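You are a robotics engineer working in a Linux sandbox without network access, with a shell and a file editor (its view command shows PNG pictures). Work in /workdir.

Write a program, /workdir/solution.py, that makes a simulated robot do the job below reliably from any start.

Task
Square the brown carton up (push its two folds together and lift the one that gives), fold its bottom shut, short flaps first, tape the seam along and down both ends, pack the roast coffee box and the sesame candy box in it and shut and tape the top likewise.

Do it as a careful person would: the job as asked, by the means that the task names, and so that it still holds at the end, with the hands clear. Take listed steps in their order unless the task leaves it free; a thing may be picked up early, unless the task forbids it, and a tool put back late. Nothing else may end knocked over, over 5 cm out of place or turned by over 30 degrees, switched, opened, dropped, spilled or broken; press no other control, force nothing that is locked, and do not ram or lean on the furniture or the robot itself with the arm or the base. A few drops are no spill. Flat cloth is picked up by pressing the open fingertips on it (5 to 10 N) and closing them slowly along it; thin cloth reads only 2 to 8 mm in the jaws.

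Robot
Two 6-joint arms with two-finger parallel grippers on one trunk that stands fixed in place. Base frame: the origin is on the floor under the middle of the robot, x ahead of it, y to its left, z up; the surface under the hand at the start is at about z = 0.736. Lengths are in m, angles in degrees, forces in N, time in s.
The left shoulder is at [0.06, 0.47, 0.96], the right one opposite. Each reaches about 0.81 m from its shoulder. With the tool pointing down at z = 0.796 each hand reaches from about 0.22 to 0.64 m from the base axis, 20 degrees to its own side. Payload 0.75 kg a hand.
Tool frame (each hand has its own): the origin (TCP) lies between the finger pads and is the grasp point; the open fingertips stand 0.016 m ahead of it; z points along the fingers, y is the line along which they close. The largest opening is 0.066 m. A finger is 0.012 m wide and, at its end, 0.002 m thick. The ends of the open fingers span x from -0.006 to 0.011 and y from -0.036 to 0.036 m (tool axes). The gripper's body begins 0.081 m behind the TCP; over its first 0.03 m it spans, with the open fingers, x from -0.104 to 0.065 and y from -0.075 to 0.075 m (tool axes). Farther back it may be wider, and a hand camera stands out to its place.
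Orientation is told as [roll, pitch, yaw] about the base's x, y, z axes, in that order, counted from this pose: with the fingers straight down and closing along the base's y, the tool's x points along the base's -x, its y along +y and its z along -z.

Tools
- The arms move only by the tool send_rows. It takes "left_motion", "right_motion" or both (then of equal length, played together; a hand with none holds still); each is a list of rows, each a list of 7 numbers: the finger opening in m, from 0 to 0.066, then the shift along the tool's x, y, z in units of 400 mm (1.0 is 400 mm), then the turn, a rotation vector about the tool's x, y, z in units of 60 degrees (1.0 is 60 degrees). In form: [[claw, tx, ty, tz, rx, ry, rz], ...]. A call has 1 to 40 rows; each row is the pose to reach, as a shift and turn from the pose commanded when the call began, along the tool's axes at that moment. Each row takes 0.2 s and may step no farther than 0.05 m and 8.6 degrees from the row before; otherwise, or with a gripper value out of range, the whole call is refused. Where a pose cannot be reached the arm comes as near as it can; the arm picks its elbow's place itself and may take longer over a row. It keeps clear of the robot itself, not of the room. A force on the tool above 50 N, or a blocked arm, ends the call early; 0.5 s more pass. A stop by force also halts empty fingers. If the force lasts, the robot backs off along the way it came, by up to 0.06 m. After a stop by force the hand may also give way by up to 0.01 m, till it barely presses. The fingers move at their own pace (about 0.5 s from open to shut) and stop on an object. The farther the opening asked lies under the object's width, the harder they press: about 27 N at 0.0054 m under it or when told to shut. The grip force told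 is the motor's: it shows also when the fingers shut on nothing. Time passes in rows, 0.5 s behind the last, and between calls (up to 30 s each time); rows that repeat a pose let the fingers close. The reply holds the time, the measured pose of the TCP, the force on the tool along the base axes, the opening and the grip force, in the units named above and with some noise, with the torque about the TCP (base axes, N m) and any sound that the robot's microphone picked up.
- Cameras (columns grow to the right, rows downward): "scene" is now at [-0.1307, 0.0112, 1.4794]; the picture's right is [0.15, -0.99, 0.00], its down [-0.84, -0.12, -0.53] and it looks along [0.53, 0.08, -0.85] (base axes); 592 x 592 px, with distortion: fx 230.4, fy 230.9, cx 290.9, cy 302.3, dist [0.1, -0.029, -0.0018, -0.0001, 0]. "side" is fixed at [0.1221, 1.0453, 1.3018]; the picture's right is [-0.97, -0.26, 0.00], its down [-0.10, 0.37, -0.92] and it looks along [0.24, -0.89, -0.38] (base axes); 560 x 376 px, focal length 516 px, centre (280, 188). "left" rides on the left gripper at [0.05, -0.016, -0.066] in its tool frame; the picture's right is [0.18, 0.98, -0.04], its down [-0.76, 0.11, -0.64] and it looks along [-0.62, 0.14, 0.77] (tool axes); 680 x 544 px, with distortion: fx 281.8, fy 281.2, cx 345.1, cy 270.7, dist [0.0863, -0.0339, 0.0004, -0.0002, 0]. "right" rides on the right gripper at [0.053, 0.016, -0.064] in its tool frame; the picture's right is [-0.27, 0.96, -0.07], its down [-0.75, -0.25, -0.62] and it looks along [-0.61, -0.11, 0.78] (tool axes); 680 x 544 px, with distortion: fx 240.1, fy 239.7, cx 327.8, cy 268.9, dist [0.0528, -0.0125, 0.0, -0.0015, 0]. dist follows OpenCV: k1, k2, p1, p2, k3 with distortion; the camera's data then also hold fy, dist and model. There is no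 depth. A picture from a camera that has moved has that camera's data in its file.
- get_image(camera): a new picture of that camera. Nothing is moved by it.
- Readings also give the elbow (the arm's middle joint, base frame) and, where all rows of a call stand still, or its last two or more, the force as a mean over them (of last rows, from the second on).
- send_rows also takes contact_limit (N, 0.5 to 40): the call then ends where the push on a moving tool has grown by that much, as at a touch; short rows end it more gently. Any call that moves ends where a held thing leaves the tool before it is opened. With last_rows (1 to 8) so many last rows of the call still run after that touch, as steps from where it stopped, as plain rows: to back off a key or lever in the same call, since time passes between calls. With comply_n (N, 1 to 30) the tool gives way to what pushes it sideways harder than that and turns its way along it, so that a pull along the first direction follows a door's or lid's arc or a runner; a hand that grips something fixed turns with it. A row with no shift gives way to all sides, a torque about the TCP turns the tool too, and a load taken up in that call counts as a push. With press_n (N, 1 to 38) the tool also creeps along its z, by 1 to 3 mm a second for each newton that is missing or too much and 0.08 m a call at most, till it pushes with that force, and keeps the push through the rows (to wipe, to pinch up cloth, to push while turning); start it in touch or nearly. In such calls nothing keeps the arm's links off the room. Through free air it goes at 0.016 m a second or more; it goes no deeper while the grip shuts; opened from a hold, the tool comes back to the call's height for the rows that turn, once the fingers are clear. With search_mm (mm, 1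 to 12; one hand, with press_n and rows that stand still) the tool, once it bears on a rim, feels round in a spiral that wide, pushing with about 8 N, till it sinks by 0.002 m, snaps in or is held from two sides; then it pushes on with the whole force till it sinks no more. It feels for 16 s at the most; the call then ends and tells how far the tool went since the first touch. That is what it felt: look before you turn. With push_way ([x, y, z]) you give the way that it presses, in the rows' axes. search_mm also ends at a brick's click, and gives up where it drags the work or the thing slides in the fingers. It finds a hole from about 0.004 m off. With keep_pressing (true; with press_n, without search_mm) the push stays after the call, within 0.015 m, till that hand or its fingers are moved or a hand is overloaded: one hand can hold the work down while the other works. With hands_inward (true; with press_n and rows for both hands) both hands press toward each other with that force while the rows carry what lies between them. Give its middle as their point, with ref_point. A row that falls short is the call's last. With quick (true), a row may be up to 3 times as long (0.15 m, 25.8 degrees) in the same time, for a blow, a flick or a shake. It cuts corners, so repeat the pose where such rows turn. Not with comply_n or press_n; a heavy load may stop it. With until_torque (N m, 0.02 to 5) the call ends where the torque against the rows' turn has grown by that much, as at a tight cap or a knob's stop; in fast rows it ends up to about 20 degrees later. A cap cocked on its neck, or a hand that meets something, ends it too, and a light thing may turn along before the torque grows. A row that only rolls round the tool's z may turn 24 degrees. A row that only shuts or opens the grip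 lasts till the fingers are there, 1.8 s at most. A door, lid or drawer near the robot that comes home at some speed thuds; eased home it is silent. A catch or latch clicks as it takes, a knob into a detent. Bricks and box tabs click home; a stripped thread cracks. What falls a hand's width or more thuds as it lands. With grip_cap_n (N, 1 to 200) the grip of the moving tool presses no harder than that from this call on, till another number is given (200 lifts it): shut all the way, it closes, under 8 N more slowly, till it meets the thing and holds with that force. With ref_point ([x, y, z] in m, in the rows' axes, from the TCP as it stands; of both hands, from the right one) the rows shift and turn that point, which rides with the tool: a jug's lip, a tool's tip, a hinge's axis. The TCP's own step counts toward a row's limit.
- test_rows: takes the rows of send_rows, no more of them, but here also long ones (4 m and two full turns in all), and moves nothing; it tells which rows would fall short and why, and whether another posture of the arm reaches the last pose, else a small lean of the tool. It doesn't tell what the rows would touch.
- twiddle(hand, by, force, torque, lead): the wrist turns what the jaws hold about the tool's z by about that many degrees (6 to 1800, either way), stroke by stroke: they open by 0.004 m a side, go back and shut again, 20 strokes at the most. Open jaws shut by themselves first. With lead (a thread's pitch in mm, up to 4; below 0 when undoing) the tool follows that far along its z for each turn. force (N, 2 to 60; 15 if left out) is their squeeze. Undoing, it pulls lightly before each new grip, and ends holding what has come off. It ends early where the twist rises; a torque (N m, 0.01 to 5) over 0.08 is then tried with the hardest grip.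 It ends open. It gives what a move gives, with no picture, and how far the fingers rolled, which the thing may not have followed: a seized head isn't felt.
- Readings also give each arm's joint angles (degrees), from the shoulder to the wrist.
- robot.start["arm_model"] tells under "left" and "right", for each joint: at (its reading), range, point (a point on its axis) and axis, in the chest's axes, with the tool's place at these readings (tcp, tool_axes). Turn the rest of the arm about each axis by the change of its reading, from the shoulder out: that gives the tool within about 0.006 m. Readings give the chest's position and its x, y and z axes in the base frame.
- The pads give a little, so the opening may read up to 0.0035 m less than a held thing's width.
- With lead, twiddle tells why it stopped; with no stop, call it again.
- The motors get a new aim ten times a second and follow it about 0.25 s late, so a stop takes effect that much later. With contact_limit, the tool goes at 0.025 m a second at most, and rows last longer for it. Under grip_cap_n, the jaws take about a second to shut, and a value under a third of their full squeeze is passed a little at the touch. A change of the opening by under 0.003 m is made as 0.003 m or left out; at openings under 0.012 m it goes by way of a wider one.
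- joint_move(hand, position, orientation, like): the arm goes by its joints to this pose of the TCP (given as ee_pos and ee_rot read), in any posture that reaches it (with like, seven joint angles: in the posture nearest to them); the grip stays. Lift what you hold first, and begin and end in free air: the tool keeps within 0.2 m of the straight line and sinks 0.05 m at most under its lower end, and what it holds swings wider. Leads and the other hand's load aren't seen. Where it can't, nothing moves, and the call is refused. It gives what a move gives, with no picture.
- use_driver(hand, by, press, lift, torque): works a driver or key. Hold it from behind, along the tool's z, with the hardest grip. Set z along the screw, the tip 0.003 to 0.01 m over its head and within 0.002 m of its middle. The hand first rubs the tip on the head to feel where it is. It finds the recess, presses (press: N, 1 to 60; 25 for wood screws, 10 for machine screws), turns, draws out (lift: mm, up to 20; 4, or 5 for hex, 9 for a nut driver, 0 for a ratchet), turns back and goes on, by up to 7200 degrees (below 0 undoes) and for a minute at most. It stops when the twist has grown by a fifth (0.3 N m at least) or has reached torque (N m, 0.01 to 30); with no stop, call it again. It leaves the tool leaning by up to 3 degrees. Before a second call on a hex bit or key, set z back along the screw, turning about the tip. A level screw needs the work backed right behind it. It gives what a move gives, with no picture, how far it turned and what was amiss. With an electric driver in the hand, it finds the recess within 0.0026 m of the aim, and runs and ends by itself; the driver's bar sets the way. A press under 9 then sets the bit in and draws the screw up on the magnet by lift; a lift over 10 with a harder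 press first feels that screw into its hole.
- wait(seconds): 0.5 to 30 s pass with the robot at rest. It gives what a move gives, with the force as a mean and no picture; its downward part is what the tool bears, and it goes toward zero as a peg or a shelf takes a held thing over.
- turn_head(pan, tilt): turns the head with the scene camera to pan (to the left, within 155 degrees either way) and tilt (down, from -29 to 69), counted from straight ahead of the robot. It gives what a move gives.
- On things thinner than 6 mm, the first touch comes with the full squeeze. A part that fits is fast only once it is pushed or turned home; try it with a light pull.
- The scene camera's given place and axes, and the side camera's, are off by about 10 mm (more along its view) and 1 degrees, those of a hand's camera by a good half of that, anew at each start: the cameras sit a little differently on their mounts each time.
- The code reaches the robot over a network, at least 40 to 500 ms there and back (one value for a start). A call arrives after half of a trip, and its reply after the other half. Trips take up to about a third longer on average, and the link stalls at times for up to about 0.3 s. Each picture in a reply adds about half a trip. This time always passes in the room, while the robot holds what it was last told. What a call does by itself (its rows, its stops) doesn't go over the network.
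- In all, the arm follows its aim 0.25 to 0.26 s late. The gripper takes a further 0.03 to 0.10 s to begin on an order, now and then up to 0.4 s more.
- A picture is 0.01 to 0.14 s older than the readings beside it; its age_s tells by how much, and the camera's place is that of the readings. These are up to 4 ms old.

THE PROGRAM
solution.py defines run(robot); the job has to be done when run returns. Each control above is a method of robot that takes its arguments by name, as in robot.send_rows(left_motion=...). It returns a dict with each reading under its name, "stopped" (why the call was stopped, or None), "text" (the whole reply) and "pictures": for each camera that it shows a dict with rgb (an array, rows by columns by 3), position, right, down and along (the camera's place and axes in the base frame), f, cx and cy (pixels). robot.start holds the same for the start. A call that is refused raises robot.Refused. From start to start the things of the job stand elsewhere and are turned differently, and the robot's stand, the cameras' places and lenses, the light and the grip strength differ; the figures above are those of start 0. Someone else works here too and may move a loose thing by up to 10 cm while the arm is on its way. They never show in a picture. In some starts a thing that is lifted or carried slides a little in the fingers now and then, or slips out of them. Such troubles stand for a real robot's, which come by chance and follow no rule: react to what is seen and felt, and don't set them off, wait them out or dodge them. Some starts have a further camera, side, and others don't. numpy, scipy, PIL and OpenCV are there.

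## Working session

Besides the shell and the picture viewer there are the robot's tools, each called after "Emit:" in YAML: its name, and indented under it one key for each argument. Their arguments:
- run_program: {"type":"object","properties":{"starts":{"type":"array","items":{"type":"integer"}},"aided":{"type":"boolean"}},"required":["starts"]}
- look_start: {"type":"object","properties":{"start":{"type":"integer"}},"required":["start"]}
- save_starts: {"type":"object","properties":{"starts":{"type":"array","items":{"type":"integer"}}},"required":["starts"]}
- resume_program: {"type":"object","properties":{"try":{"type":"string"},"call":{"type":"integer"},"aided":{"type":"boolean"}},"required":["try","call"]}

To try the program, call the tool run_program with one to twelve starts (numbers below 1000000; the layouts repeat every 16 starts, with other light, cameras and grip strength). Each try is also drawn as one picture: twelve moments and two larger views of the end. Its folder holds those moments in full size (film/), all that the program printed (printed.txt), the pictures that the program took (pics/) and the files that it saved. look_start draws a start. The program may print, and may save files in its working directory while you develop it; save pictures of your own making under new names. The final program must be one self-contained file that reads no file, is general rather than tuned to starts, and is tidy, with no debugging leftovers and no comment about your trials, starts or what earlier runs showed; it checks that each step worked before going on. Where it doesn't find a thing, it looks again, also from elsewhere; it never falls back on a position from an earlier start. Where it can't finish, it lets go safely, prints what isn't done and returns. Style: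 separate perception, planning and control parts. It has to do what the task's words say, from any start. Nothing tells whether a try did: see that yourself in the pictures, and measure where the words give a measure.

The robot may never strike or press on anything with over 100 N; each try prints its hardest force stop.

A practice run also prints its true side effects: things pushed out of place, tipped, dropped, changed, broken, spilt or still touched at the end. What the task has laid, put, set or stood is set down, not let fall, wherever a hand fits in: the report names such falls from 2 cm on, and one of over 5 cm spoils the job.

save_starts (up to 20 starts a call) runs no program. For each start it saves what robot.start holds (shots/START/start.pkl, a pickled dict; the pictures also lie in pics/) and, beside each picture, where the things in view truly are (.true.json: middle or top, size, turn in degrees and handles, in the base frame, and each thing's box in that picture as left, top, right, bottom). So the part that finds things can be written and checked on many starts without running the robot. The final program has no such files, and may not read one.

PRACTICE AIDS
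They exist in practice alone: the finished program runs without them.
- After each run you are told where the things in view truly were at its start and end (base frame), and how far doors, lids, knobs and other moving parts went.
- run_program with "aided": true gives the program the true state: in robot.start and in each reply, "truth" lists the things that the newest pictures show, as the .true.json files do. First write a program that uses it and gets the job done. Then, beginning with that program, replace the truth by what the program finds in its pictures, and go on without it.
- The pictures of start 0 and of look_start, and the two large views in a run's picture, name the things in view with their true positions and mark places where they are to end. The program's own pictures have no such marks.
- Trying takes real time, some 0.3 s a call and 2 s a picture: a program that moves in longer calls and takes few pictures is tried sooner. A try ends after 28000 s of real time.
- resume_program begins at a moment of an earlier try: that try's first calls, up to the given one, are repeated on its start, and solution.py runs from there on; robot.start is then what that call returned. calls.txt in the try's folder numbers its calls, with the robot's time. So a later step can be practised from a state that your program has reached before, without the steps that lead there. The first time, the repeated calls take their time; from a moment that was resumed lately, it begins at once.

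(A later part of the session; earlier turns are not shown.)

Emit:
run_program:
  starts: [250,251,252,253,254,255,256,257,258,259,260,261]

```text
start 250: the program ran to its end; ended at 1277 s after 642 calls; force stops 0; side effects: none; picture: runs/124_start250/film.png
truly, at the start (base frame, m): brown carton middle [0.313, 0.001, 0.746], turned -93.0 degrees; roast coffee box middle [0.466, 0.203, 0.773], turned -127.0 degrees; brown carton inside top [0.269, 0.003, 0.823], turned -93.0 degrees; sesame candy box middle [0.344, 0.19, 0.764], turned -109.0 degrees; brown carton back wall middle [0.306, -0.149, 0.756], turned to 178.0 degrees (shut 90.0, open 0.0); brown carton back top flap middle [0.395, -0.153, 0.756], turned to 0.0 degrees (shut 90.0, open 0.0); brown carton back bottom flap middle [0.217, -0.145, 0.756], turned to 0.0 degrees (shut 90.0, open 0.0); brown carton front top flap middle [0.402, -0.004, 0.746], turned to 0.0 degrees (shut 90.0, open 0.0); brown carton left wall middle [0.315, 0.036, 0.753], turned to 2.0 degrees (shut 90.0, open 0.0); brown carton left top flap middle [0.4, 0.032, 0.753], turned to 0.0 degrees (shut 90.0, open 0.0); brown carton front bottom flap middle [0.225, 0.005, 0.746], turned to 0.0 degrees (shut 90.0, open 0.0); brown carton left bottom flap middle [0.23, 0.04, 0.753], turned to 0.0 degrees (shut 90.0, open 0.0); carton leaflet middle [0.656, -0.028, 0.877], turned -97.0 degrees; paper paste jar middle [0.802, 0.43, 0.778], turned -68.0 degrees
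truly, at the end (base frame, m): brown carton middle [0.358, -0.134, 0.797], turned 154.0 degrees; roast coffee box middle [0.334, -0.032, 0.781], turned 66.0 degrees; brown carton inside top [0.392, -0.065, 0.752], turned 154.0 degrees; sesame candy box middle [0.404, -0.064, 0.769], turned -116.0 degrees; red tape gun middle [0.499, -0.456, 0.774], turned -26.0 degrees
truly, parts that move: brown carton back wall turns from 90 (shut) to 0 (open) degrees: 178 at the start, 45 to 178 on the way, 92.3 at the end; brown carton back top flap turns from 90 (shut) to 0 (open) degrees: 0 at the start, -26.5 to 90.6 on the way, 90.3 at the end; brown carton back bottom flap turns from 90 (shut) to 0 (open) degrees: 0 at the start, -24.9 to 90.6 on the way, 90 at the end; brown carton front top flap turns from 90 (shut) to 0 (open) degrees: 0 at the start, -83 to 90.3 on the way, 90.3 at the end; brown carton left wall turns from 90 (shut) to 0 (open) degrees: 2 at the start, 2 to 135 on the way, 87.7 at the end; brown carton left top flap turns from 90 (shut) to 0 (open) degrees: 0 at the start, -0.4 to 105.2 on the way, 90 at the end; brown carton front bottom flap turns from 90 (shut) to 0 (open) degrees: 0 at the start, -83.2 to 90.3 on the way, 90 at the end; brown carton left bottom flap turns from 90 (shut) to 0 (open) degrees: 0 at the start, -4.9 to 103.3 on the way, 89.7 at the end
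Trying again, because the fingers came down on something
The carton is packed, shut and taped.

start 251: the program ran to its end; ended at 1081 s after 686 calls; force stops 0; side effects: none; picture: runs/124_start251/film.png
truly, at the start (base frame, m): brown carton middle [0.49, -0.175, 0.734], turned -79.0 degrees; roast coffee box middle [0.435, 0.082, 0.763], turned 145.0 degrees; brown carton inside top [0.446, -0.183, 0.81], turned -79.0 degrees; sesame candy box middle [0.325, 0.111, 0.752], turned 56.0 degrees; brown carton back bottom flap middle [0.43, -0.338, 0.743], turned to 0.0 degrees (shut 90.0, open 0.0); brown carton back wall middle [0.517, -0.322, 0.743], turned to 178.0 degrees (shut 90.0, open 0.0); brown carton right bottom flap middle [0.44, -0.372, 0.736], turned to -0.0 degrees (shut 90.0, open 0.0); brown carton right wall middle [0.524, -0.357, 0.736], turned to 2.0 degrees (shut 90.0, open 0.0); brown carton front bottom flap middle [0.403, -0.191, 0.734], turned to 0.0 degrees (shut 90.0, open 0.0); brown carton back top flap middle [0.605, -0.306, 0.743], turned to 0.0 degrees (shut 90.0, open 0.0); brown carton left bottom flap middle [0.4, -0.156, 0.74], turned to 0.0 degrees (shut 90.0, open 0.0); brown carton left wall middle [0.483, -0.14, 0.74], turned to 2.0 degrees (shut 90.0, open 0.0); red tape gun middle [0.512, -0.513, 0.761], turned -25.0 degrees; brown carton front top flap middle [0.577, -0.158, 0.734], turned to 0.0 degrees (shut 90.0, open 0.0); brown carton left top flap middle [0.567, -0.124, 0.74], turned to 0.0 degrees (shut 90.0, open 0.0); carton leaflet middle [0.811, -0.205, 0.864], turned -87.0 degrees
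truly, at the end (base frame, m): brown carton middle [0.352, -0.128, 0.784], turned 155.0 degrees; roast coffee box middle [0.324, -0.035, 0.77], turned 67.0 degrees; brown carton inside top [0.385, -0.058, 0.74], turned 155.0 degrees; sesame candy box middle [0.398, -0.065, 0.758], turned 66.0 degrees; red tape gun middle [0.521, -0.514, 0.761], turned -24.0 degrees
truly, parts that move: brown carton back bottom flap turns from 90 (shut) to 0 (open) degrees: 0 at the start, -25 to 90.8 on the way, 90 at the end; brown carton back wall turns from 90 (shut) to 0 (open) degrees: 178 at the start, 45 to 178 on the way, 92.1 at the end; brown carton right bottom flap turns from 90 (shut) to 0 (open) degrees: -0 at the start, -0.9 to 105.3 on the way, 89.7 at the end; brown carton right wall turns from 90 (shut) to 0 (open) degrees: 2 at the start, 2 to 135 on the way, 87.9 at the end; brown carton front bottom flap turns from 90 (shut) to 0 (open) degrees: 0 at the start, -83.6 to 90.3 on the way, 90 at the end; brown carton back top flap turns from 90 (shut) to 0 (open) degrees: 0 at the start, -26.6 to 90.6 on the way, 90.3 at the end; brown carton left bottom flap turns from 90 (shut) to 0 (open) degrees: 0 at the start, -4.8 to 102.6 on the way, 89.7 at the end; brown carton left wall turns from 90 (shut) to 0 (open) degrees: 2 at the start, 2 to 135 on the way, 87.9 at the end
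The carton is packed, shut and taped.

start 252: the program ran to its end; ended at 1350 s after 756 calls; force stops 1, the hardest at 52 N; side effects: none; picture: runs/124_start252/film.png
truly, at the start (base frame, m): roast coffee box middle [0.406, 0.014, 0.776], turned 104.0 degrees; brown carton inside top [0.577, -0.158, 0.824], turned 177.0 degrees; sesame candy box middle [0.517, 0.035, 0.766], turned 172.0 degrees; brown carton right wall middle [0.39, -0.194, 0.75], turned to 2.0 degrees (shut 90.0, open 0.0); brown carton back wall middle [0.425, -0.196, 0.756], turned to 178.0 degrees (shut 90.0, open 0.0); brown carton right top flap middle [0.386, -0.279, 0.75], turned to -0.0 degrees (shut 90.0, open 0.0); brown carton back top flap middle [0.421, -0.284, 0.756], turned to 0.0 degrees (shut 90.0, open 0.0); brown carton right bottom flap middle [0.394, -0.109, 0.75], turned to -0.0 degrees (shut 90.0, open 0.0); brown carton back bottom flap middle [0.429, -0.107, 0.756], turned to 0.0 degrees (shut 90.0, open 0.0); brown carton front top flap middle [0.571, -0.291, 0.747], turned to 0.0 degrees (shut 90.0, open 0.0); brown carton left wall middle [0.61, -0.204, 0.754], turned to 2.0 degrees (shut 90.0, open 0.0); brown carton front bottom flap middle [0.579, -0.114, 0.747], turned to 0.0 degrees (shut 90.0, open 0.0); brown carton left top flap middle [0.606, -0.289, 0.754], turned to 0.0 degrees (shut 90.0, open 0.0); brown carton left bottom flap middle [0.614, -0.119, 0.754], turned to 0.0 degrees (shut 90.0, open 0.0)
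truly, at the end (base frame, m): brown carton middle [0.35, -0.149, 0.798], turned 155.0 degrees; roast coffee box middle [0.317, -0.043, 0.783], turned 69.0 degrees; brown carton inside top [0.382, -0.079, 0.753], turned 155.0 degrees; sesame candy box middle [0.395, -0.082, 0.771], turned 66.0 degrees; red tape gun middle [0.465, -0.618, 0.774], turned -28.0 degrees; yellow lantern pane middle [0.485, 0.833, 0.806], turned -89.0 degrees
truly, parts that move: brown carton right wall turns from 90 (shut) to 0 (open) degrees: 2 at the start, 2 to 135 on the way, 87.5 at the end; brown carton back wall turns from 90 (shut) to 0 (open) degrees: 178 at the start, 45 to 178 on the way, 92.5 at the end; brown carton right top flap turns from 90 (shut) to 0 (open) degrees: -0 at the start, -0.1 to 105.6 on the way, 90 at the end; brown carton back top flap turns from 90 (shut) to 0 (open) degrees: 0 at the start, -26.6 to 90.6 on the way, 90.3 at the end; brown carton right bottom flap turns from 90 (shut) to 0 (open) degrees: -0 at the start, -1 to 106.4 on the way, 89.7 at the end; brown carton back bottom flap turns from 90 (shut) to 0 (open) degrees: 0 at the start, -27.4 to 90.7 on the way, 90 at the end; brown carton front top flap turns from 90 (shut) to 0 (open) degrees: 0 at the start, -83.1 to 90.3 on the way, 90.3 at the end; brown carton left wall turns from 90 (shut) to 0 (open) degrees: 2 at the start, 2 to 135 on the way, 87.5 at the end
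Trying again, because stopped in row 1 (right hand): the force on the tool passed its limit at 52 N (the readings are from after the stop); the commanded pose is now the measured one
The carton is packed, shut and taped.

start 253: the program ran to its end; ended at 990 s after 627 calls; force stops 0; side effects: none; picture: runs/124_start253/film.png
truly, at the start (base frame, m): brown carton middle [0.439, 0.001, 0.751], turned -82.0 degrees; roast coffee box middle [0.279, 0.153, 0.779], turned -69.0 degrees; brown carton inside top [0.394, -0.005, 0.828], turned -82.0 degrees; sesame candy box middle [0.445, 0.181, 0.769], turned 12.0 degrees; brown carton back bottom flap middle [0.371, -0.16, 0.76], turned to 0.0 degrees (shut 90.0, open 0.0); brown carton right bottom flap middle [0.38, -0.194, 0.754], turned to -0.0 degrees (shut 90.0, open 0.0); brown carton front bottom flap middle [0.351, -0.011, 0.751], turned to 0.0 degrees (shut 90.0, open 0.0); brown carton back wall middle [0.459, -0.148, 0.76], turned to 178.0 degrees (shut 90.0, open 0.0); brown carton left bottom flap middle [0.35, 0.024, 0.758], turned to 0.0 degrees (shut 90.0, open 0.0); brown carton left wall middle [0.434, 0.036, 0.758], turned to 2.0 degrees (shut 90.0, open 0.0); brown carton back top flap middle [0.547, -0.135, 0.76], turned to 0.0 degrees (shut 90.0, open 0.0); brown carton left top flap middle [0.518, 0.047, 0.758], turned to 0.0 degrees (shut 90.0, open 0.0); brown carton front top flap middle [0.527, 0.013, 0.751], turned to 0.0 degrees (shut 90.0, open 0.0); red tape gun middle [0.445, -0.438, 0.779], turned 41.0 degrees; carton leaflet middle [0.726, -0.175, 0.882], turned -90.0 degrees
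truly, at the end (base frame, m): brown carton middle [0.364, -0.147, 0.802], turned 155.0 degrees; roast coffee box middle [0.339, -0.044, 0.786], turned -115.0 degrees; brown carton inside top [0.397, -0.077, 0.757], turned 155.0 degrees; sesame candy box middle [0.414, -0.083, 0.775], turned -114.0 degrees; red tape gun middle [0.451, -0.445, 0.779], turned 45.0 degrees
truly, parts that move: brown carton back bottom flap turns from 90 (shut) to 0 (open) degrees: 0 at the start, -24.9 to 90.8 on the way, 90 at the end; brown carton right bottom flap turns from 90 (shut) to 0 (open) degrees: -0 at the start, -0.7 to 106.4 on the way, 89.7 at the end; brown carton front bottom flap turns from 90 (shut) to 0 (open) degrees: 0 at the start, -83.1 to 90.3 on the way, 90 at the end; brown carton back wall turns from 90 (shut) to 0 (open) degrees: 178 at the start, 45 to 178 on the way, 92.5 at the end; brown carton left bottom flap turns from 90 (shut) to 0 (open) degrees: 0 at the start, -4.9 to 103.3 on the way, 89.7 at the end; brown carton left wall turns from 90 (shut) to 0 (open) degrees: 2 at the start, 2 to 135 on the way, 87.5 at the end; brown carton back top flap turns from 90 (shut) to 0 (open) degrees: 0 at the start, -25.7 to 90.5 on the way, 90.3 at the end; brown carton left top flap turns from 90 (shut) to 0 (open) degrees: 0 at the start, 0 to 101.5 on the way, 90 at the end
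The carton is packed, shut and taped.

start 254: the program ran to its end; ended at 1269 s after 697 calls; force stops 0; side effects: none; picture: runs/124_start254/film.png
truly, at the start (base frame, m): brown carton middle [0.327, -0.134, 0.738], turned -95.0 degrees; roast coffee box middle [0.301, 0.06, 0.766], turned -4.0 degrees; brown carton inside top [0.282, -0.13, 0.814], turned -95.0 degrees; sesame candy box middle [0.468, -0.005, 0.756], turned -4.0 degrees; brown carton back top flap middle [0.402, -0.291, 0.747], turned to 0.0 degrees (shut 90.0, open 0.0); brown carton back wall middle [0.314, -0.283, 0.747], turned to 178.0 degrees (shut 90.0, open 0.0); brown carton right top flap middle [0.395, -0.325, 0.74], turned to -0.0 degrees (shut 90.0, open 0.0); brown carton right wall middle [0.311, -0.318, 0.74], turned to 2.0 degrees (shut 90.0, open 0.0); brown carton front top flap middle [0.415, -0.141, 0.738], turned to 0.0 degrees (shut 90.0, open 0.0); brown carton left bottom flap middle [0.245, -0.091, 0.744], turned to 0.0 degrees (shut 90.0, open 0.0); brown carton left wall middle [0.33, -0.099, 0.744], turned to 2.0 degrees (shut 90.0, open 0.0); brown carton back bottom flap middle [0.225, -0.275, 0.747], turned to 0.0 degrees (shut 90.0, open 0.0); brown carton left top flap middle [0.415, -0.106, 0.744], turned to 0.0 degrees (shut 90.0, open 0.0); brown carton right bottom flap middle [0.226, -0.31, 0.74], turned to -0.0 degrees (shut 90.0, open 0.0); brown carton front bottom flap middle [0.238, -0.126, 0.738], turned to 0.0 degrees (shut 90.0, open 0.0); red tape gun middle [0.432, -0.59, 0.765], turned -2.0 degrees
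truly, at the end (base frame, m): brown carton middle [0.359, -0.139, 0.788], turned 154.0 degrees; roast coffee box middle [0.338, -0.038, 0.773], turned -116.0 degrees; brown carton inside top [0.393, -0.07, 0.744], turned 154.0 degrees; sesame candy box middle [0.41, -0.079, 0.761], turned -115.0 degrees; red tape gun middle [0.44, -0.594, 0.765], turned -2.0 degrees; yellow lantern pane middle [0.443, 0.827, 0.796], turned -90.0 degrees
truly, parts that move: brown carton back top flap turns from 90 (shut) to 0 (open) degrees: 0 at the start, -24.7 to 90.7 on the way, 90.3 at the end; brown carton back wall turns from 90 (shut) to 0 (open) degrees: 178 at the start, 45 to 178 on the way, 90.7 at the end; brown carton right top flap turns from 90 (shut) to 0 (open) degrees: -0 at the start, -0 to 108.2 on the way, 90 at the end; brown carton right wall turns from 90 (shut) to 0 (open) degrees: 2 at the start, 2 to 135 on the way, 89.3 at the end; brown carton front top flap turns from 90 (shut) to 0 (open) degrees: 0 at the start, -82.4 to 90.3 on the way, 90.3 at the end; brown carton left bottom flap turns from 90 (shut) to 0 (open) degrees: 0 at the start, -5.2 to 104.6 on the way, 89.7 at the end; brown carton left wall turns from 90 (shut) to 0 (open) degrees: 2 at the start, 2 to 135 on the way, 89.3 at the end; brown carton back bottom flap turns from 90 (shut) to 0 (open) degrees: 0 at the start, -23.4 to 90.6 on the way, 90 at the end
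The carton is packed, shut and taped.

start 255: the program ran to its end; ended at 1033 s after 633 calls; force stops 0; side effects: none; picture: runs/124_start255/film.png
truly, at the start (base frame, m): brown carton middle [0.38, -0.028, 0.747], turned -83.0 degrees; roast coffee box middle [0.384, 0.143, 0.776], turned -139.0 degrees; brown carton inside top [0.335, -0.034, 0.824], turned -83.0 degrees; sesame candy box middle [0.259, 0.225, 0.766], turned 88.0 degrees; brown carton back bottom flap middle [0.309, -0.188, 0.756], turned to 0.0 degrees (shut 90.0, open 0.0); brown carton back wall middle [0.398, -0.177, 0.756], turned to 178.0 degrees (shut 90.0, open 0.0); brown carton front bottom flap middle [0.292, -0.039, 0.747], turned to 0.0 degrees (shut 90.0, open 0.0); brown carton left wall middle [0.376, 0.007, 0.753], turned to 2.0 degrees (shut 90.0, open 0.0); brown carton left bottom flap middle [0.291, -0.004, 0.753], turned to 0.0 degrees (shut 90.0, open 0.0); brown carton left top flap middle [0.46, 0.017, 0.753], turned to 0.0 degrees (shut 90.0, open 0.0); brown carton back top flap middle [0.486, -0.167, 0.756], turned to 0.0 degrees (shut 90.0, open 0.0); brown carton right top flap middle [0.486, -0.202, 0.75], turned to -0.0 degrees (shut 90.0, open 0.0); brown carton front top flap middle [0.468, -0.018, 0.747], turned to 0.0 degrees (shut 90.0, open 0.0); red tape gun middle [0.509, -0.432, 0.774], turned 60.0 degrees
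truly, at the end (base frame, m): brown carton middle [0.374, -0.142, 0.798], turned 155.0 degrees; roast coffee box middle [0.342, -0.04, 0.783], turned 67.0 degrees; brown carton inside top [0.406, -0.073, 0.753], turned 155.0 degrees; sesame candy box middle [0.418, -0.071, 0.771], turned 65.0 degrees; red tape gun middle [0.52, -0.431, 0.774], turned 56.0 degrees
truly, parts that move: brown carton back bottom flap turns from 90 (shut) to 0 (open) degrees: 0 at the start, -21.9 to 90.8 on the way, 90 at the end; brown carton back wall turns from 90 (shut) to 0 (open) degrees: 178 at the start, 45 to 178 on the way, 92.5 at the end; brown carton front bottom flap turns from 90 (shut) to 0 (open) degrees: 0 at the start, -83 to 90.3 on the way, 90 at the end; brown carton left wall turns from 90 (shut) to 0 (open) degrees: 2 at the start, 2 to 135 on the way, 87.5 at the end; brown carton left bottom flap turns from 90 (shut) to 0 (open) degrees: 0 at the start, -5.1 to 101.8 on the way, 89.7 at the end; brown carton left top flap turns from 90 (shut) to 0 (open) degrees: 0 at the start, -0.8 to 104.3 on the way, 90 at the end; brown carton back top flap turns from 90 (shut) to 0 (open) degrees: 0 at the start, -25.4 to 90.5 on the way, 90.3 at the end; brown carton right top flap turns from 90 (shut) to 0 (open) degrees: -0 at the start, -0 to 104 on the way, 90 at the end
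The carton is packed, shut and taped.

start 256: the program ran to its end; ended at 1589 s after 866 calls; force stops 0; side effects: none; picture: runs/124_start256/film.png
truly, at the start (base frame, m): brown carton middle [0.424, -0.119, 0.738], turned -112.0 degrees; roast coffee box middle [0.576, 0.081, 0.768], turned -14.0 degrees; brown carton inside top [0.383, -0.102, 0.815], turned -112.0 degrees; sesame candy box middle [0.372, 0.085, 0.758], turned -21.0 degrees; brown carton back wall middle [0.366, -0.257, 0.747], turned to 178.0 degrees (shut 90.0, open 0.0); brown carton back bottom flap middle [0.284, -0.223, 0.747], turned to 0.0 degrees (shut 90.0, open 0.0); brown carton right bottom flap middle [0.275, -0.257, 0.741], turned to -0.0 degrees (shut 90.0, open 0.0); brown carton back top flap middle [0.449, -0.291, 0.747], turned to 0.0 degrees (shut 90.0, open 0.0); brown carton left bottom flap middle [0.359, -0.054, 0.744], turned to 0.0 degrees (shut 90.0, open 0.0); brown carton front bottom flap middle [0.342, -0.085, 0.738], turned to 0.0 degrees (shut 90.0, open 0.0); brown carton left wall middle [0.437, -0.086, 0.744], turned to 2.0 degrees (shut 90.0, open 0.0); brown carton front top flap middle [0.506, -0.153, 0.738], turned to 0.0 degrees (shut 90.0, open 0.0); brown carton left top flap middle [0.516, -0.119, 0.744], turned to 0.0 degrees (shut 90.0, open 0.0); red tape gun middle [0.418, -0.532, 0.765], turned -29.0 degrees; carton leaflet middle [0.728, -0.26, 0.869], turned -95.0 degrees
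truly, at the end (base frame, m): brown carton middle [0.362, -0.144, 0.789], turned 148.0 degrees; roast coffee box middle [0.361, -0.047, 0.775], turned -123.0 degrees; brown carton inside top [0.402, -0.079, 0.744], turned 148.0 degrees; sesame candy box middle [0.455, -0.108, 0.765], turned -121.0 degrees; red tape gun middle [0.414, -0.541, 0.765], turned -33.0 degrees
truly, parts that move: brown carton back wall turns from 90 (shut) to 0 (open) degrees: 178 at the start, 45 to 178 on the way, 92.6 at the end; brown carton back bottom flap turns from 90 (shut) to 0 (open) degrees: 0 at the start, -24.8 to 90.7 on the way, 90 at the end; brown carton right bottom flap turns from 90 (shut) to 0 (open) degrees: -0 at the start, -0.7 to 105.8 on the way, 89.7 at the end; brown carton back top flap turns from 90 (shut) to 0 (open) degrees: 0 at the start, -24.8 to 90.6 on the way, 90.3 at the end; brown carton left bottom flap turns from 90 (shut) to 0 (open) degrees: 0 at the start, -5 to 107.3 on the way, 89.7 at the end; brown carton front bottom flap turns from 90 (shut) to 0 (open) degrees: 0 at the start, -82.3 to 90.3 on the way, 90 at the end; brown carton left wall turns from 90 (shut) to 0 (open) degrees: 2 at the start, 2 to 135 on the way, 87.4 at the end; brown carton front top flap turns from 90 (shut) to 0 (open) degrees: 0 at the start, -83.2 to 90.3 on the way, 90.3 at the end
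Trying again, because stopped in row 23 (right hand): the held thing left the tool; the commanded pose is now the measured one
Trying again, because the tape gun is not back in its place
The carton is packed, shut and taped.

start 257: the program ran to its end; ended at 1031 s after 634 calls; force stops 0; side effects: none; picture: runs/124_start257/film.png
truly, at the start (base frame, m): brown carton middle [0.355, -0.009, 0.745], turned -109.0 degrees; roast coffee box middle [0.574, 0.076, 0.774], turned 138.0 degrees; brown carton inside top [0.313, 0.005, 0.821], turned -109.0 degrees; sesame candy box middle [0.395, 0.201, 0.764], turned 95.0 degrees; brown carton back wall middle [0.307, -0.152, 0.754], turned to 178.0 degrees (shut 90.0, open 0.0); brown carton back top flap middle [0.392, -0.18, 0.754], turned to 0.0 degrees (shut 90.0, open 0.0); brown carton back bottom flap middle [0.223, -0.123, 0.754], turned to 0.0 degrees (shut 90.0, open 0.0); brown carton front top flap middle [0.439, -0.038, 0.745], turned to 0.0 degrees (shut 90.0, open 0.0); brown carton left wall middle [0.366, 0.024, 0.751], turned to 2.0 degrees (shut 90.0, open 0.0); brown carton front bottom flap middle [0.271, 0.019, 0.745], turned to 0.0 degrees (shut 90.0, open 0.0); brown carton left top flap middle [0.447, -0.003, 0.751], turned to 0.0 degrees (shut 90.0, open 0.0); brown carton left bottom flap middle [0.286, 0.051, 0.751], turned to 0.0 degrees (shut 90.0, open 0.0); red tape gun middle [0.488, -0.407, 0.772], turned 14.0 degrees
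truly, at the end (base frame, m): brown carton middle [0.367, -0.137, 0.795], turned 154.0 degrees; roast coffee box middle [0.34, -0.039, 0.781], turned 69.0 degrees; brown carton inside top [0.402, -0.068, 0.751], turned 154.0 degrees; sesame candy box middle [0.422, -0.075, 0.77], turned 65.0 degrees; red tape gun middle [0.495, -0.4, 0.772], turned 12.0 degrees
truly, parts that move: brown carton back wall turns from 90 (shut) to 0 (open) degrees: 178 at the start, 45 to 178 on the way, 92.1 at the end; brown carton back top flap turns from 90 (shut) to 0 (open) degrees: 0 at the start, -25.5 to 90.5 on the way, 90.3 at the end; brown carton back bottom flap turns from 90 (shut) to 0 (open) degrees: 0 at the start, -24.9 to 90.6 on the way, 90 at the end; brown carton front top flap turns from 90 (shut) to 0 (open) degrees: 0 at the start, -82.7 to 90.3 on the way, 90.3 at the end; brown carton left wall turns from 90 (shut) to 0 (open) degrees: 2 at the start, 2 to 135 on the way, 87.9 at the end; brown carton front bottom flap turns from 90 (shut) to 0 (open) degrees: 0 at the start, -82.5 to 90.3 on the way, 90 at the end; brown carton left top flap turns from 90 (shut) to 0 (open) degrees: 0 at the start, -0.3 to 101.5 on the way, 90 at the end; brown carton left bottom flap turns from 90 (shut) to 0 (open) degrees: 0 at the start, -4.8 to 102.9 on the way, 89.7 at the end
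The carton is packed, shut and taped.

start 258: the program ran to its end; ended at 1296 s after 811 calls; force stops 0; side effects: none; picture: runs/124_start258/film.png
truly, at the start (base frame, m): brown carton middle [0.388, -0.141, 0.734], turned -87.0 degrees; roast coffee box middle [0.629, 0.127, 0.765], turned -66.0 degrees; brown carton inside top [0.343, -0.144, 0.811], turned -87.0 degrees; sesame candy box middle [0.382, 0.055, 0.754], turned 151.0 degrees; brown carton left bottom flap middle [0.301, -0.111, 0.741], turned to 0.0 degrees (shut 90.0, open 0.0); brown carton front bottom flap middle [0.299, -0.147, 0.734], turned to 0.0 degrees (shut 90.0, open 0.0); brown carton left wall middle [0.386, -0.106, 0.741], turned to 2.0 degrees (shut 90.0, open 0.0); brown carton back bottom flap middle [0.308, -0.296, 0.743], turned to 0.0 degrees (shut 90.0, open 0.0); brown carton back wall middle [0.397, -0.291, 0.743], turned to 178.0 degrees (shut 90.0, open 0.0); brown carton left top flap middle [0.471, -0.101, 0.741], turned to 0.0 degrees (shut 90.0, open 0.0); brown carton front top flap middle [0.477, -0.136, 0.734], turned to 0.0 degrees (shut 90.0, open 0.0); brown carton back top flap middle [0.485, -0.286, 0.743], turned to 0.0 degrees (shut 90.0, open 0.0)
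truly, at the end (base frame, m): brown carton middle [0.358, -0.136, 0.785], turned 154.0 degrees; roast coffee box middle [0.337, -0.044, 0.772], turned -114.0 degrees; brown carton inside top [0.392, -0.067, 0.74], turned 154.0 degrees; sesame candy box middle [0.427, -0.08, 0.761], turned 64.0 degrees; red tape gun middle [0.515, -0.483, 0.761], turned 15.0 degrees
truly, parts that move: brown carton left bottom flap turns from 90 (shut) to 0 (open) degrees: 0 at the start, -5.1 to 103.6 on the way, 89.7 at the end; brown carton front bottom flap turns from 90 (shut) to 0 (open) degrees: 0 at the start, -82 to 90.3 on the way, 90 at the end; brown carton left wall turns from 90 (shut) to 0 (open) degrees: 2 at the start, 2 to 135 on the way, 87.5 at the end; brown carton back bottom flap turns from 90 (shut) to 0 (open) degrees: 0 at the start, -22.4 to 90.6 on the way, 90 at the end; brown carton back wall turns from 90 (shut) to 0 (open) degrees: 178 at the start, 45 to 178 on the way, 92.5 at the end; brown carton left top flap turns from 90 (shut) to 0 (open) degrees: 0 at the start, -1.1 to 101.2 on the way, 90 at the end; brown carton front top flap turns from 90 (shut) to 0 (open) degrees: 0 at the start, -82.5 to 90.3 on the way, 90.3 at the end; brown carton back top flap turns from 90 (shut) to 0 (open) degrees: 0 at the start, -24 to 90.5 on the way, 90.3 at the end
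Trying again, because the far end is not taped
The carton is packed, shut and taped.

start 259: the program ran to its end; ended at 1180 s after 652 calls; force stops 0; side effects: none; picture: runs/124_start259/film.png
truly, at the start (base frame, m): brown carton middle [0.497, 0.006, 0.736], turned -99.0 degrees; roast coffee box middle [0.394, 0.18, 0.766], turned 160.0 degrees; brown carton inside top [0.453, 0.013, 0.813], turned -99.0 degrees; sesame candy box middle [0.571, 0.158, 0.755], turned 174.0 degrees; brown carton back bottom flap middle [0.386, -0.128, 0.745], turned to 0.0 degrees (shut 90.0, open 0.0); brown carton right bottom flap middle [0.384, -0.163, 0.739], turned to -0.0 degrees (shut 90.0, open 0.0); brown carton front bottom flap middle [0.41, 0.02, 0.736], turned to 0.0 degrees (shut 90.0, open 0.0); brown carton back wall middle [0.473, -0.142, 0.745], turned to 178.0 degrees (shut 90.0, open 0.0); brown carton left bottom flap middle [0.419, 0.054, 0.742], turned to 0.0 degrees (shut 90.0, open 0.0); brown carton right wall middle [0.468, -0.177, 0.739], turned to 2.0 degrees (shut 90.0, open 0.0); brown carton left wall middle [0.503, 0.041, 0.742], turned to 2.0 degrees (shut 90.0, open 0.0); brown carton back top flap middle [0.561, -0.156, 0.745], turned to 0.0 degrees (shut 90.0, open 0.0); brown carton right top flap middle [0.552, -0.19, 0.739], turned to -0.0 degrees (shut 90.0, open 0.0); brown carton front top flap middle [0.585, -0.008, 0.736], turned to 0.0 degrees (shut 90.0, open 0.0); brown carton left top flap middle [0.587, 0.027, 0.742], turned to 0.0 degrees (shut 90.0, open 0.0)
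truly, at the end (base frame, m): brown carton middle [0.37, -0.142, 0.787], turned 155.0 degrees; roast coffee box middle [0.348, -0.048, 0.773], turned 66.0 degrees; brown carton inside top [0.403, -0.073, 0.742], turned 155.0 degrees; sesame candy box middle [0.428, -0.08, 0.762], turned 65.0 degrees; red tape gun middle [0.557, -0.42, 0.763], turned -31.0 degrees
truly, parts that move: brown carton back bottom flap turns from 90 (shut) to 0 (open) degrees: 0 at the start, -21.8 to 90.5 on the way, 90 at the end; brown carton right bottom flap turns from 90 (shut) to 0 (open) degrees: -0 at the start, -0.1 to 106 on the way, 89.7 at the end; brown carton front bottom flap turns from 90 (shut) to 0 (open) degrees: 0 at the start, -83.3 to 90.3 on the way, 90 at the end; brown carton back wall turns from 90 (shut) to 0 (open) degrees: 178 at the start, 45 to 178 on the way, 92.3 at the end; brown carton left bottom flap turns from 90 (shut) to 0 (open) degrees: 0 at the start, -5 to 104.3 on the way, 89.7 at the end; brown carton right wall turns from 90 (shut) to 0 (open) degrees: 2 at the start, 2 to 135 on the way, 87.7 at the end; brown carton left wall turns from 90 (shut) to 0 (open) degrees: 2 at the start, 2 to 135 on the way, 87.7 at the end; brown carton back top flap turns from 90 (shut) to 0 (open) degrees: 0 at the start, -26 to 90.5 on the way, 90.3 at the end
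Trying again, because the fingers came down on something
The carton is packed, shut and taped.

start 260: the program ran to its end; ended at 1234 s after 714 calls; force stops 0; side effects: none; picture: runs/124_start260/film.png
truly, at the start (base frame, m): roast coffee box middle [0.572, 0.075, 0.771], turned 53.0 degrees; brown carton inside top [0.491, -0.133, 0.821], turned -99.0 degrees; sesame candy box middle [0.411, 0.188, 0.761], turned -169.0 degrees; brown carton back bottom flap middle [0.424, -0.274, 0.754], turned to 0.0 degrees (shut 90.0, open 0.0); brown carton right bottom flap middle [0.422, -0.309, 0.747], turned to -0.0 degrees (shut 90.0, open 0.0); brown carton front bottom flap middle [0.447, -0.126, 0.744], turned to 0.0 degrees (shut 90.0, open 0.0); brown carton back wall middle [0.512, -0.288, 0.754], turned to 178.0 degrees (shut 90.0, open 0.0); brown carton left bottom flap middle [0.457, -0.092, 0.751], turned to 0.0 degrees (shut 90.0, open 0.0); brown carton right wall middle [0.506, -0.323, 0.747], turned to 2.0 degrees (shut 90.0, open 0.0); brown carton left wall middle [0.541, -0.105, 0.751], turned to 2.0 degrees (shut 90.0, open 0.0); red tape gun middle [0.46, -0.447, 0.772], turned -39.0 degrees; brown carton back top flap middle [0.599, -0.302, 0.754], turned to 0.0 degrees (shut 90.0, open 0.0); brown carton front top flap middle [0.623, -0.154, 0.744], turned to 0.0 degrees (shut 90.0, open 0.0); brown carton left top flap middle [0.625, -0.119, 0.751], turned to 0.0 degrees (shut 90.0, open 0.0)
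truly, at the end (base frame, m): brown carton middle [0.371, -0.133, 0.795], turned 154.0 degrees; roast coffee box middle [0.353, -0.033, 0.778], turned 68.0 degrees; brown carton inside top [0.404, -0.064, 0.75], turned 154.0 degrees; sesame candy box middle [0.421, -0.068, 0.767], turned 66.0 degrees; red tape gun middle [0.467, -0.438, 0.772], turned -41.0 degrees
truly, parts that move: brown carton back bottom flap turns from 90 (shut) to 0 (open) degrees: 0 at the start, -25.3 to 90.7 on the way, 90 at the end; brown carton right bottom flap turns from 90 (shut) to 0 (open) degrees: -0 at the start, -0.2 to 105.3 on the way, 89.7 at the end; brown carton front bottom flap turns from 90 (shut) to 0 (open) degrees: 0 at the start, -83.5 to 90.3 on the way, 90 at the end; brown carton back wall turns from 90 (shut) to 0 (open) degrees: 178 at the start, 45 to 178 on the way, 92.5 at the end; brown carton left bottom flap turns from 90 (shut) to 0 (open) degrees: 0 at the start, -4.9 to 107.3 on the way, 89.7 at the end; brown carton right wall turns from 90 (shut) to 0 (open) degrees: 2 at the start, 2 to 135 on the way, 87.5 at the end; brown carton left wall turns from 90 (shut) to 0 (open) degrees: 2 at the start, 2 to 135 on the way, 87.5 at the end; brown carton back top flap turns from 90 (shut) to 0 (open) degrees: 0 at the start, -26.3 to 90.6 on the way, 90.3 at the end
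The carton is packed, shut and taped.

start 261: the program ran to its end; ended at 1083 s after 659 calls; force stops 0; side effects: none; picture: runs/124_start261/film.png
truly, at the start (base frame, m): brown carton middle [0.44, -0.086, 0.748], turned -125.0 degrees; roast coffee box middle [0.331, 0.27, 0.776], turned -89.0 degrees; brown carton inside top [0.403, -0.06, 0.824], turned -125.0 degrees; sesame candy box middle [0.546, 0.15, 0.766], turned -33.0 degrees; brown carton back bottom flap middle [0.281, -0.157, 0.757], turned to 0.0 degrees (shut 90.0, open 0.0); brown carton back wall middle [0.354, -0.208, 0.757], turned to 178.0 degrees (shut 90.0, open 0.0); brown carton front bottom flap middle [0.367, -0.035, 0.748], turned to 0.0 degrees (shut 90.0, open 0.0); brown carton right bottom flap middle [0.264, -0.188, 0.75], turned to -0.0 degrees (shut 90.0, open 0.0); brown carton left bottom flap middle [0.391, -0.008, 0.754], turned to 0.0 degrees (shut 90.0, open 0.0); brown carton left wall middle [0.46, -0.057, 0.754], turned to 2.0 degrees (shut 90.0, open 0.0); brown carton back top flap middle [0.427, -0.259, 0.757], turned to 0.0 degrees (shut 90.0, open 0.0); brown carton front top flap middle [0.513, -0.137, 0.748], turned to 0.0 degrees (shut 90.0, open 0.0); brown carton left top flap middle [0.53, -0.106, 0.754], turned to 0.0 degrees (shut 90.0, open 0.0); red tape gun middle [0.414, -0.433, 0.775], turned -5.0 degrees
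truly, at the end (base frame, m): brown carton middle [0.37, -0.139, 0.798], turned 153.0 degrees; roast coffee box middle [0.345, -0.04, 0.783], turned -111.0 degrees; brown carton inside top [0.405, -0.07, 0.754], turned 153.0 degrees; sesame candy box middle [0.427, -0.079, 0.772], turned -115.0 degrees; red tape gun middle [0.415, -0.431, 0.775], turned -5.0 degrees
truly, parts that move: brown carton back bottom flap turns from 90 (shut) to 0 (open) degrees: 0 at the start, -24.5 to 90.6 on the way, 90 at the end; brown carton back wall turns from 90 (shut) to 0 (open) degrees: 178 at the start, 45 to 178 on the way, 92.2 at the end; brown carton front bottom flap turns from 90 (shut) to 0 (open) degrees: 0 at the start, -83.2 to 90.3 on the way, 90 at the end; brown carton right bottom flap turns from 90 (shut) to 0 (open) degrees: -0 at the start, -1.3 to 109.6 on the way, 89.7 at the end; brown carton left bottom flap turns from 90 (shut) to 0 (open) degrees: 0 at the start, -5.1 to 102.6 on the way, 89.7 at the end; brown carton left wall turns from 90 (shut) to 0 (open) degrees: 2 at the start, 2 to 135 on the way, 87.8 at the end; brown carton back top flap turns from 90 (shut) to 0 (open) degrees: 0 at the start, -25.3 to 90.6 on the way, 90.3 at the end; brown carton front top flap turns from 90 (shut) to 0 (open) degrees: 0 at the start, -83.1 to 90.3 on the way, 90.3 at the end
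The carton is packed, shut and taped.
```

```bash
cd /workdir; cat dev/fin.py; cd dev; python3 fin.py '124*'; ls ../runs/124_start258 ../runs/124_start258/film; ls ../runs/124_start258/pics | wc -l
```

```text
"""end state of unaided runs: last head picture and last right-hand picture"""
from lib import *
import glob
T=[];N=[]
for r in sorted(glob.glob(f'/workdir/runs/{sys.argv[1]}')):
    f=sorted(glob.glob(r+'/pics/*_scene.png'),key=lambda f:int(f.split('/')[-1].split('_')[0]))[-1]; c=json.load(open(f[:-3]+'json')); d=np.array([.385,-.065,.80])-c['position']
    u,v=(int(c[k]+c['f']*(d@c[a])/(d@c['along'])) for k,a in(('cx','right'),('cy','down')))
    T.append(cv2.resize(cv2.imread(f)[v-45:v+45,u-52:u+52],None,fx=3,fy=3,interpolation=cv2.INTER_CUBIC))
    f=[f for f in sorted(glob.glob(r+'/pics/*_right.png'),key=lambda f:int(f.split('/')[-1].split('_')[0])) if json.load(open(f[:-3]+'json'))['along'][1]>.4][-1]; T.append(cv2.imread(f)[70:330,250:550]); N+=[r.split('start')[-1],'']
sheet(T,6,208,180,names=N)
../runs/124_start258:
calls.txt
film
film.png
pics
printed.txt
solution.py

../runs/124_start258/film:
00_0s.png
01_212s.png
02_461s.png
03_684s.png
04_787s.png
05_879s.png
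06_995s.png
07_1040s.png
08_1142s.png
09_1237s.png
10_1262s.png
11_1296s.png
304
```

View /tmp/m.png

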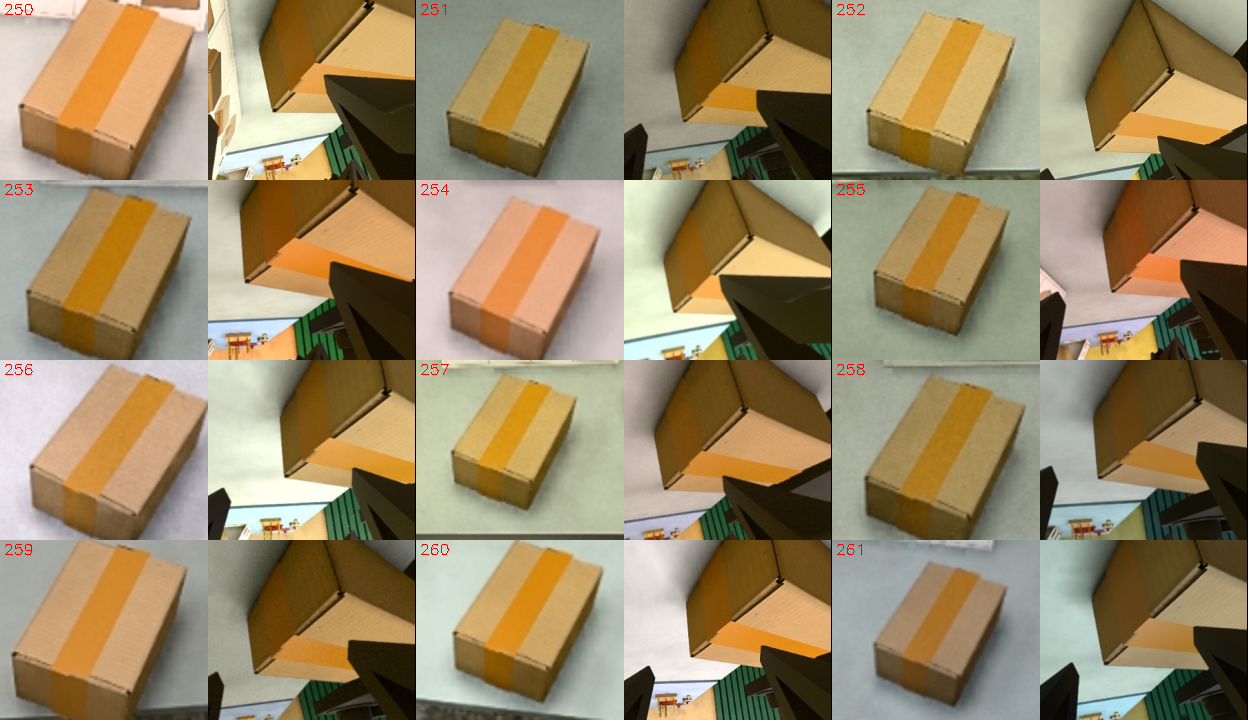

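```bash
cd /workdir/runs; head -3 124_start252/calls.txt | cut -c1-300; grep -n -i "stop" 124_start252/calls.txt | cut -c1-300 | head; grep -n -i "stop\|left the" 124_start256/calls.txt | cut -c1-300 | head; cat ../dev/harness.py | sed -n 1,124p | cut -c1-260
```

```text
1 3.7 s send_rows
2 4.6 s joint_move
3 7.6 s send_rows
"""dev harness: runs Job steps with logging, pickles state at step boundaries"""
from lib import *
import lib,os,re,traceback
K=int(re.search(r'start(\d+)',os.getcwd()).group(1)) if 'start' in os.getcwd() else 0
G=dict(n=0,A=None,truth={},t=0,seen=0,reply=None); LOG=None
def log(*a,show=False):
    s=' '.join(str(x) for x in a); LOG.write(s+'\n'); LOG.flush()
    if show: print(s)
def where():
    return '<'.join(f'{f.name}:{f.lineno}' for f in [f for f in traceback.extract_stack() if '_job' in f.filename and f.name not in('<lambda>','attempt')][::-1][:3])
class Proxy:
    def __init__(s,robot): s.r=robot; s.start=robot.start; s.Refused=robot.Refused
    def __getattr__(s,name):
        def f(**k):
            try: r=getattr(s.r,name)(**k)
            except s.r.Refused as e: G['n']+=REFUSED_COUNTS; log('REFUSED',name,where(),e,show=True); raise
            G['n']+=1; G['t']=r.get('time_s',G['t'])
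            if name=='get_image':
                if k['camera']=='scene': G['truth']={}
                G['truth'].update({t['name']:t for t in r.get('truth') or []})
            else: G['reply']=r
            if r.get('stopped') or 'out of reach' in r['text']: log('STOP',G['n'],where(),' '.join(l for l in r['text'].split('\n') if not re.match('time_s|chest|head|(left|right)_(ee|ft|gr|el|fi|jo)|.*joints allow|stops so far',l))[:200],show=True); log('   q
            if r.get('heard'): log('  heard',G['n'],r['heard'])
            return r
        return f
REFUSED_COUNTS=0
def mine(p): return apply(G['A'],p) if G['A'] is not None else np.array(p)
def align(base):
    T=G['truth']; t=T.get('brown carton')
    if not t: return
    c=np.array(t['centre'])-0.002*Z; yaw=t['yaw']; w=T.get('brown carton back wall')
    if w: d=np.array(w['pivot'])-c; yaw=atan2(d[1],d[0])
    G['A']=base@inverse(placed((*c,yaw))); log('align',(base[:3,3]-c)*1e3,round(heading(G['A']),2))
def mm(v): return np.round(np.asarray(v)*1e3).astype(int)
def angles(): return ' '.join(''.join(w[0] for w in n.split()[2:])+f"={t['now']:.0f}" for n,t in sorted(G['truth'].items()) if 'now' in t)
def true_roller():
    J=G['J']; t=G['truth'].get('red tape gun')
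    if not t or J.gun_grip is None: return ''
    r=J.right.pose@inverse(J.gun_grip); a,b=apply(r,(0,0,.029)),apply(r,(-.094,-.017,.029)); A,B=mine(t['centre']),mine(t['handles'][0])
    R=Rotation.align_vectors([A-B],[a-b])[0].as_matrix()
    return 'true'+str(mm(apply(inverse(J.carton.rim),A+R@(apply(r,ROLLER)-a))))
def compare(J,kind,r,a):
    T=G['truth']; dy=heading(G['A']) if G['A'] is not None else 0
    if kind=='see_flat':
        t=T.get('brown carton'); return [flat_shape(r)],f'{r[:3,3]} {heading(r):.1f}'+(f" err {mm(r[:3,3]+.002*Z-mine(t['centre']))} {wrap(heading(r)-t['yaw']-dy):.1f}" if t else '')
    if kind=='see_box':
        t=T.get(r.name); return [r.shape()],f'{r.name[:6]} {r.base[:3,3]} {heading(r.base):.0f}'+(f" err {mm(r.base[:3,3]+r.size[2]/2*Z-mine(t['centre']))} {wrap(heading(r.base)-t['yaw']-dy,180):.1f} size {mm(r.size-t['size'])}" if t else '')
    if kind in('see_gun','see_held_gun'):
        if kind=='see_held_gun': r=J.right.pose@inverse(J.gun_grip)
        t=T.get('red tape gun'); s=f'{r[:3,3]} {heading(r):.0f}' if kind=='see_gun' else f'in hand {mm((J.gun_grip-GUN_GRIP)[:3,3])} {rotation_between(GUN_GRIP,J.gun_grip).round(1)}'
        return [gun_shape(r)],s+(f" err {mm(apply(r,(0,0,.029))-mine(t['centre']))} handle {mm(apply(r,(-.094,-.017,.029))-mine(t['handles'][0]))}" if t else '')
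    S=r.shape(); C=np.array([s.mean(0) for s in S]); E=[]
    for n,t in T.items():
        if n.startswith('brown') and 'centre' in t and (n.endswith('wall') or n=='brown carton'): d=C[::3]-mine(t['centre']); E.append(str(mm(d[norm(d).argmin()])))
    return [S],f'{r.middle[:3,3]} h{heading(r.middle):.1f} tilt{acos(abs(r.middle[2,2])):.0f} c{r.corner:.0f} {np.round(r.upper).astype(int)} err {"".join(E)} | {angles()}'
def hook():
    lib.print=lambda *a:log(G['n'],*[str(x)[:90] for x in a],show=True)
    look=Sight.look
    def look2(s,*a): G['views']=v=look(s,*a); return v
    Sight.look=look2
    def wrap_see(cls,kind):
        f=getattr(cls,kind)
        def g(J,*a,**k):
            LAST.clear(); t0=time.process_time(); r=None
            try: r=f(J,*a,**k); shapes,s=compare(J,kind,r,a); return r
            except Failure as e:
                shapes,s=compare(J,kind,a[0],a) if kind=='see_carton' else ([],''); s=f'FAILED ({e}) guess '+s; raise
            finally:
                if 's' in locals():
                    log(f"{G['n']} {kind} [{where()}] {s} sup {[round(x.support,2) for x in LAST]} {time.process_time()-t0:.1f}s",show=SHOW)
                    sheet([draw(v,shapes,3 if i==0 else 1,60) for i,v in enumerate(G['views'])],len(G['views']),520,460,f"v{G['n']:03d}_{kind[4:]}.png")
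                    pickle.dump(dict(views=[slim(v) for v in G['views']],things=J.things(dict(see_box=a and a[0],see_gun='tape gun',see_held_gun='tape gun').get(kind,'carton')),args=[x for x in a if not isinstance(x,Arm)],k=k,bench=J.room.bench,room=J.room,tru
        setattr(cls,kind,g)
    for kind in('see_flat','see_carton','see_box','see_gun','see_held_gun'): wrap_see(Job if kind in Job.__dict__ else Workshop,kind)
    bs=lib.find_packed
    def bs2(v,c,n): pickle.dump((slim(v),c),open(f"in{G['n']}.pkl",'wb')); log('share',n,[bs(v,c,m) for m in BOX_SIZES]); return bs(v,c,n)
    lib.find_packed=bs2
    play=Rig.play
    def play2(R,tracks,**o):
        try: play(R,tracks,**o)
        finally:
            r=G['reply']
            with open('rec.pkl','ab') as fh:
                for a in tracks: pickle.dump(dict(n=G['n'],where=where(),arm=a.name,aim=a.aim_q,order=a.order_q,q=a.q,way=a.way,push=a.push,bias=a.bias,w=a.cargo.weight,grav=a.told.weight_torques(a.q),J=a.told.jacobian(a.q),F=np.r_[r[a.name+'_ft_force'],r[a.na
            log(f"  {G['n']} {G['t']:.0f}s [{where()}]",' | '.join(f"{a.name[0]} {mm(a.pose[:3,3])} lag{mm(a.lag)} F{np.round(r[a.name+'_ft_force']).astype(int)} g{a.gap*1e3:.1f}/{r[a.name+'_gripper_force']:.0f}N"+(f" nose{mm(apply(inverse(G['J'].carton.rim)@a
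        if any(w in where() for w in WATCH): R.picture('scene'); t=G['truth'].get('brown carton'); log('     ',t and (mm(mine(t['centre'])),t['yaw'],t['tilt']),angles(),true_roller())
    Rig.play=play2
    init=View.__init__
    def init2(v,p,c,w=None): v.src=(p,w); init(v,p,c,w)
    View.__init__=init2
def slim(v): return (v.src,v.camera,np.packbits(v.hidden))
def fat(s):
    v=View(s[0][0],s[1],s[0][1]); v.hidden=np.unpackbits(s[2])[:v.hidden.size].reshape(v.hidden.shape); return v
def drop_at(fn,text,share,hand='left',skip=0):
    """test of recoveries: opens the fingers part way through the move made on the source line holding text"""
    src=open('/workdir/src/h_job.py').read().split('\n'); perform=Rig.perform; left=[skip+1]
    def p2(R,orders,**o):
        hit=any(f.name==fn and text in src[f.lineno-1] for f in traceback.extract_stack() if '_job' in f.filename)
        left[0]-=hit
        if not hit or left[0]: return perform(R,orders,**o)
        left[0]=-1; a=getattr(R,hand); n=max(1,int(share*len(orders[a]))); perform(R,{x:r[:n] for x,r in orders.items()})
        perform(R,{a:[(a.sent,OPEN)]*8}); log('DROPPED',G['n'],show=True); a.stay(); raise Stopped('dropped for a test')
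    Rig.perform=p2
SHOW=False; WATCH=[]
def go(robot,resume=None,last=None,watch=(),show=False,extra=None):
    global LOG,SHOW
    LOG=open('log.txt','w'); SHOW=show; WATCH[:]=watch; hook(); P=Proxy(robot); done=None
    if resume:
        J,g,done=pickle.load(open(f'/workdir/runs/{resume}.pkl','rb')); G.update(g); J.rig.robot=P; J.__dict__.setdefault('squeezes',GENTLE_SQUEEZES); J.fold_heights=cycle((.002,.004,0,.003)); J.__dict__.setdefault('calibrated_at',np.eye(4))
        log('resumed dq',[np.abs(np.delete(robot.start[a.name+'_joint angles'],2)-a.q).max() for a in J.rig.arms] if 'left_ee_pos' in robot.start else '',show=True)
    else:
        J=Job(P); G['truth']={t['name']:t for t in robot.start.get('truth') or []}
    G['J']=J; steps=dev_steps(J); names=[n for n,_ in steps]
    for n,f in steps[names.index(done)+1 if done else 0:] if last!=done or not done else []:
        log('==',n)
        try: f()
        except Exception as e:
            log('FAIL',n,repr(e),G['n'],traceback.format_exc() if not isinstance(e,Failure) else [f.lineno for f in traceback.extract_tb(e.__traceback__) if '_job' in f.filename],show=True); return
        if G['A'] is None or n=='recal': align(J.flat)
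        J.rig.wait(0.5); J.rig.robot=None; fh=J.__dict__.pop('fold_heights'); pickle.dump((J,{k:G[k] for k in('n','A','t')},n),open(f'{n}.pkl','wb')); J.rig.robot=P; J.fold_heights=fh
        log(f"done {n}: call {G['n']} t={G['t']:.0f}"); pass
        if n==last: break
    print('reached',n if 'n' in locals() else '',G['n'],G['t'])
    if extra: extra(J)
```

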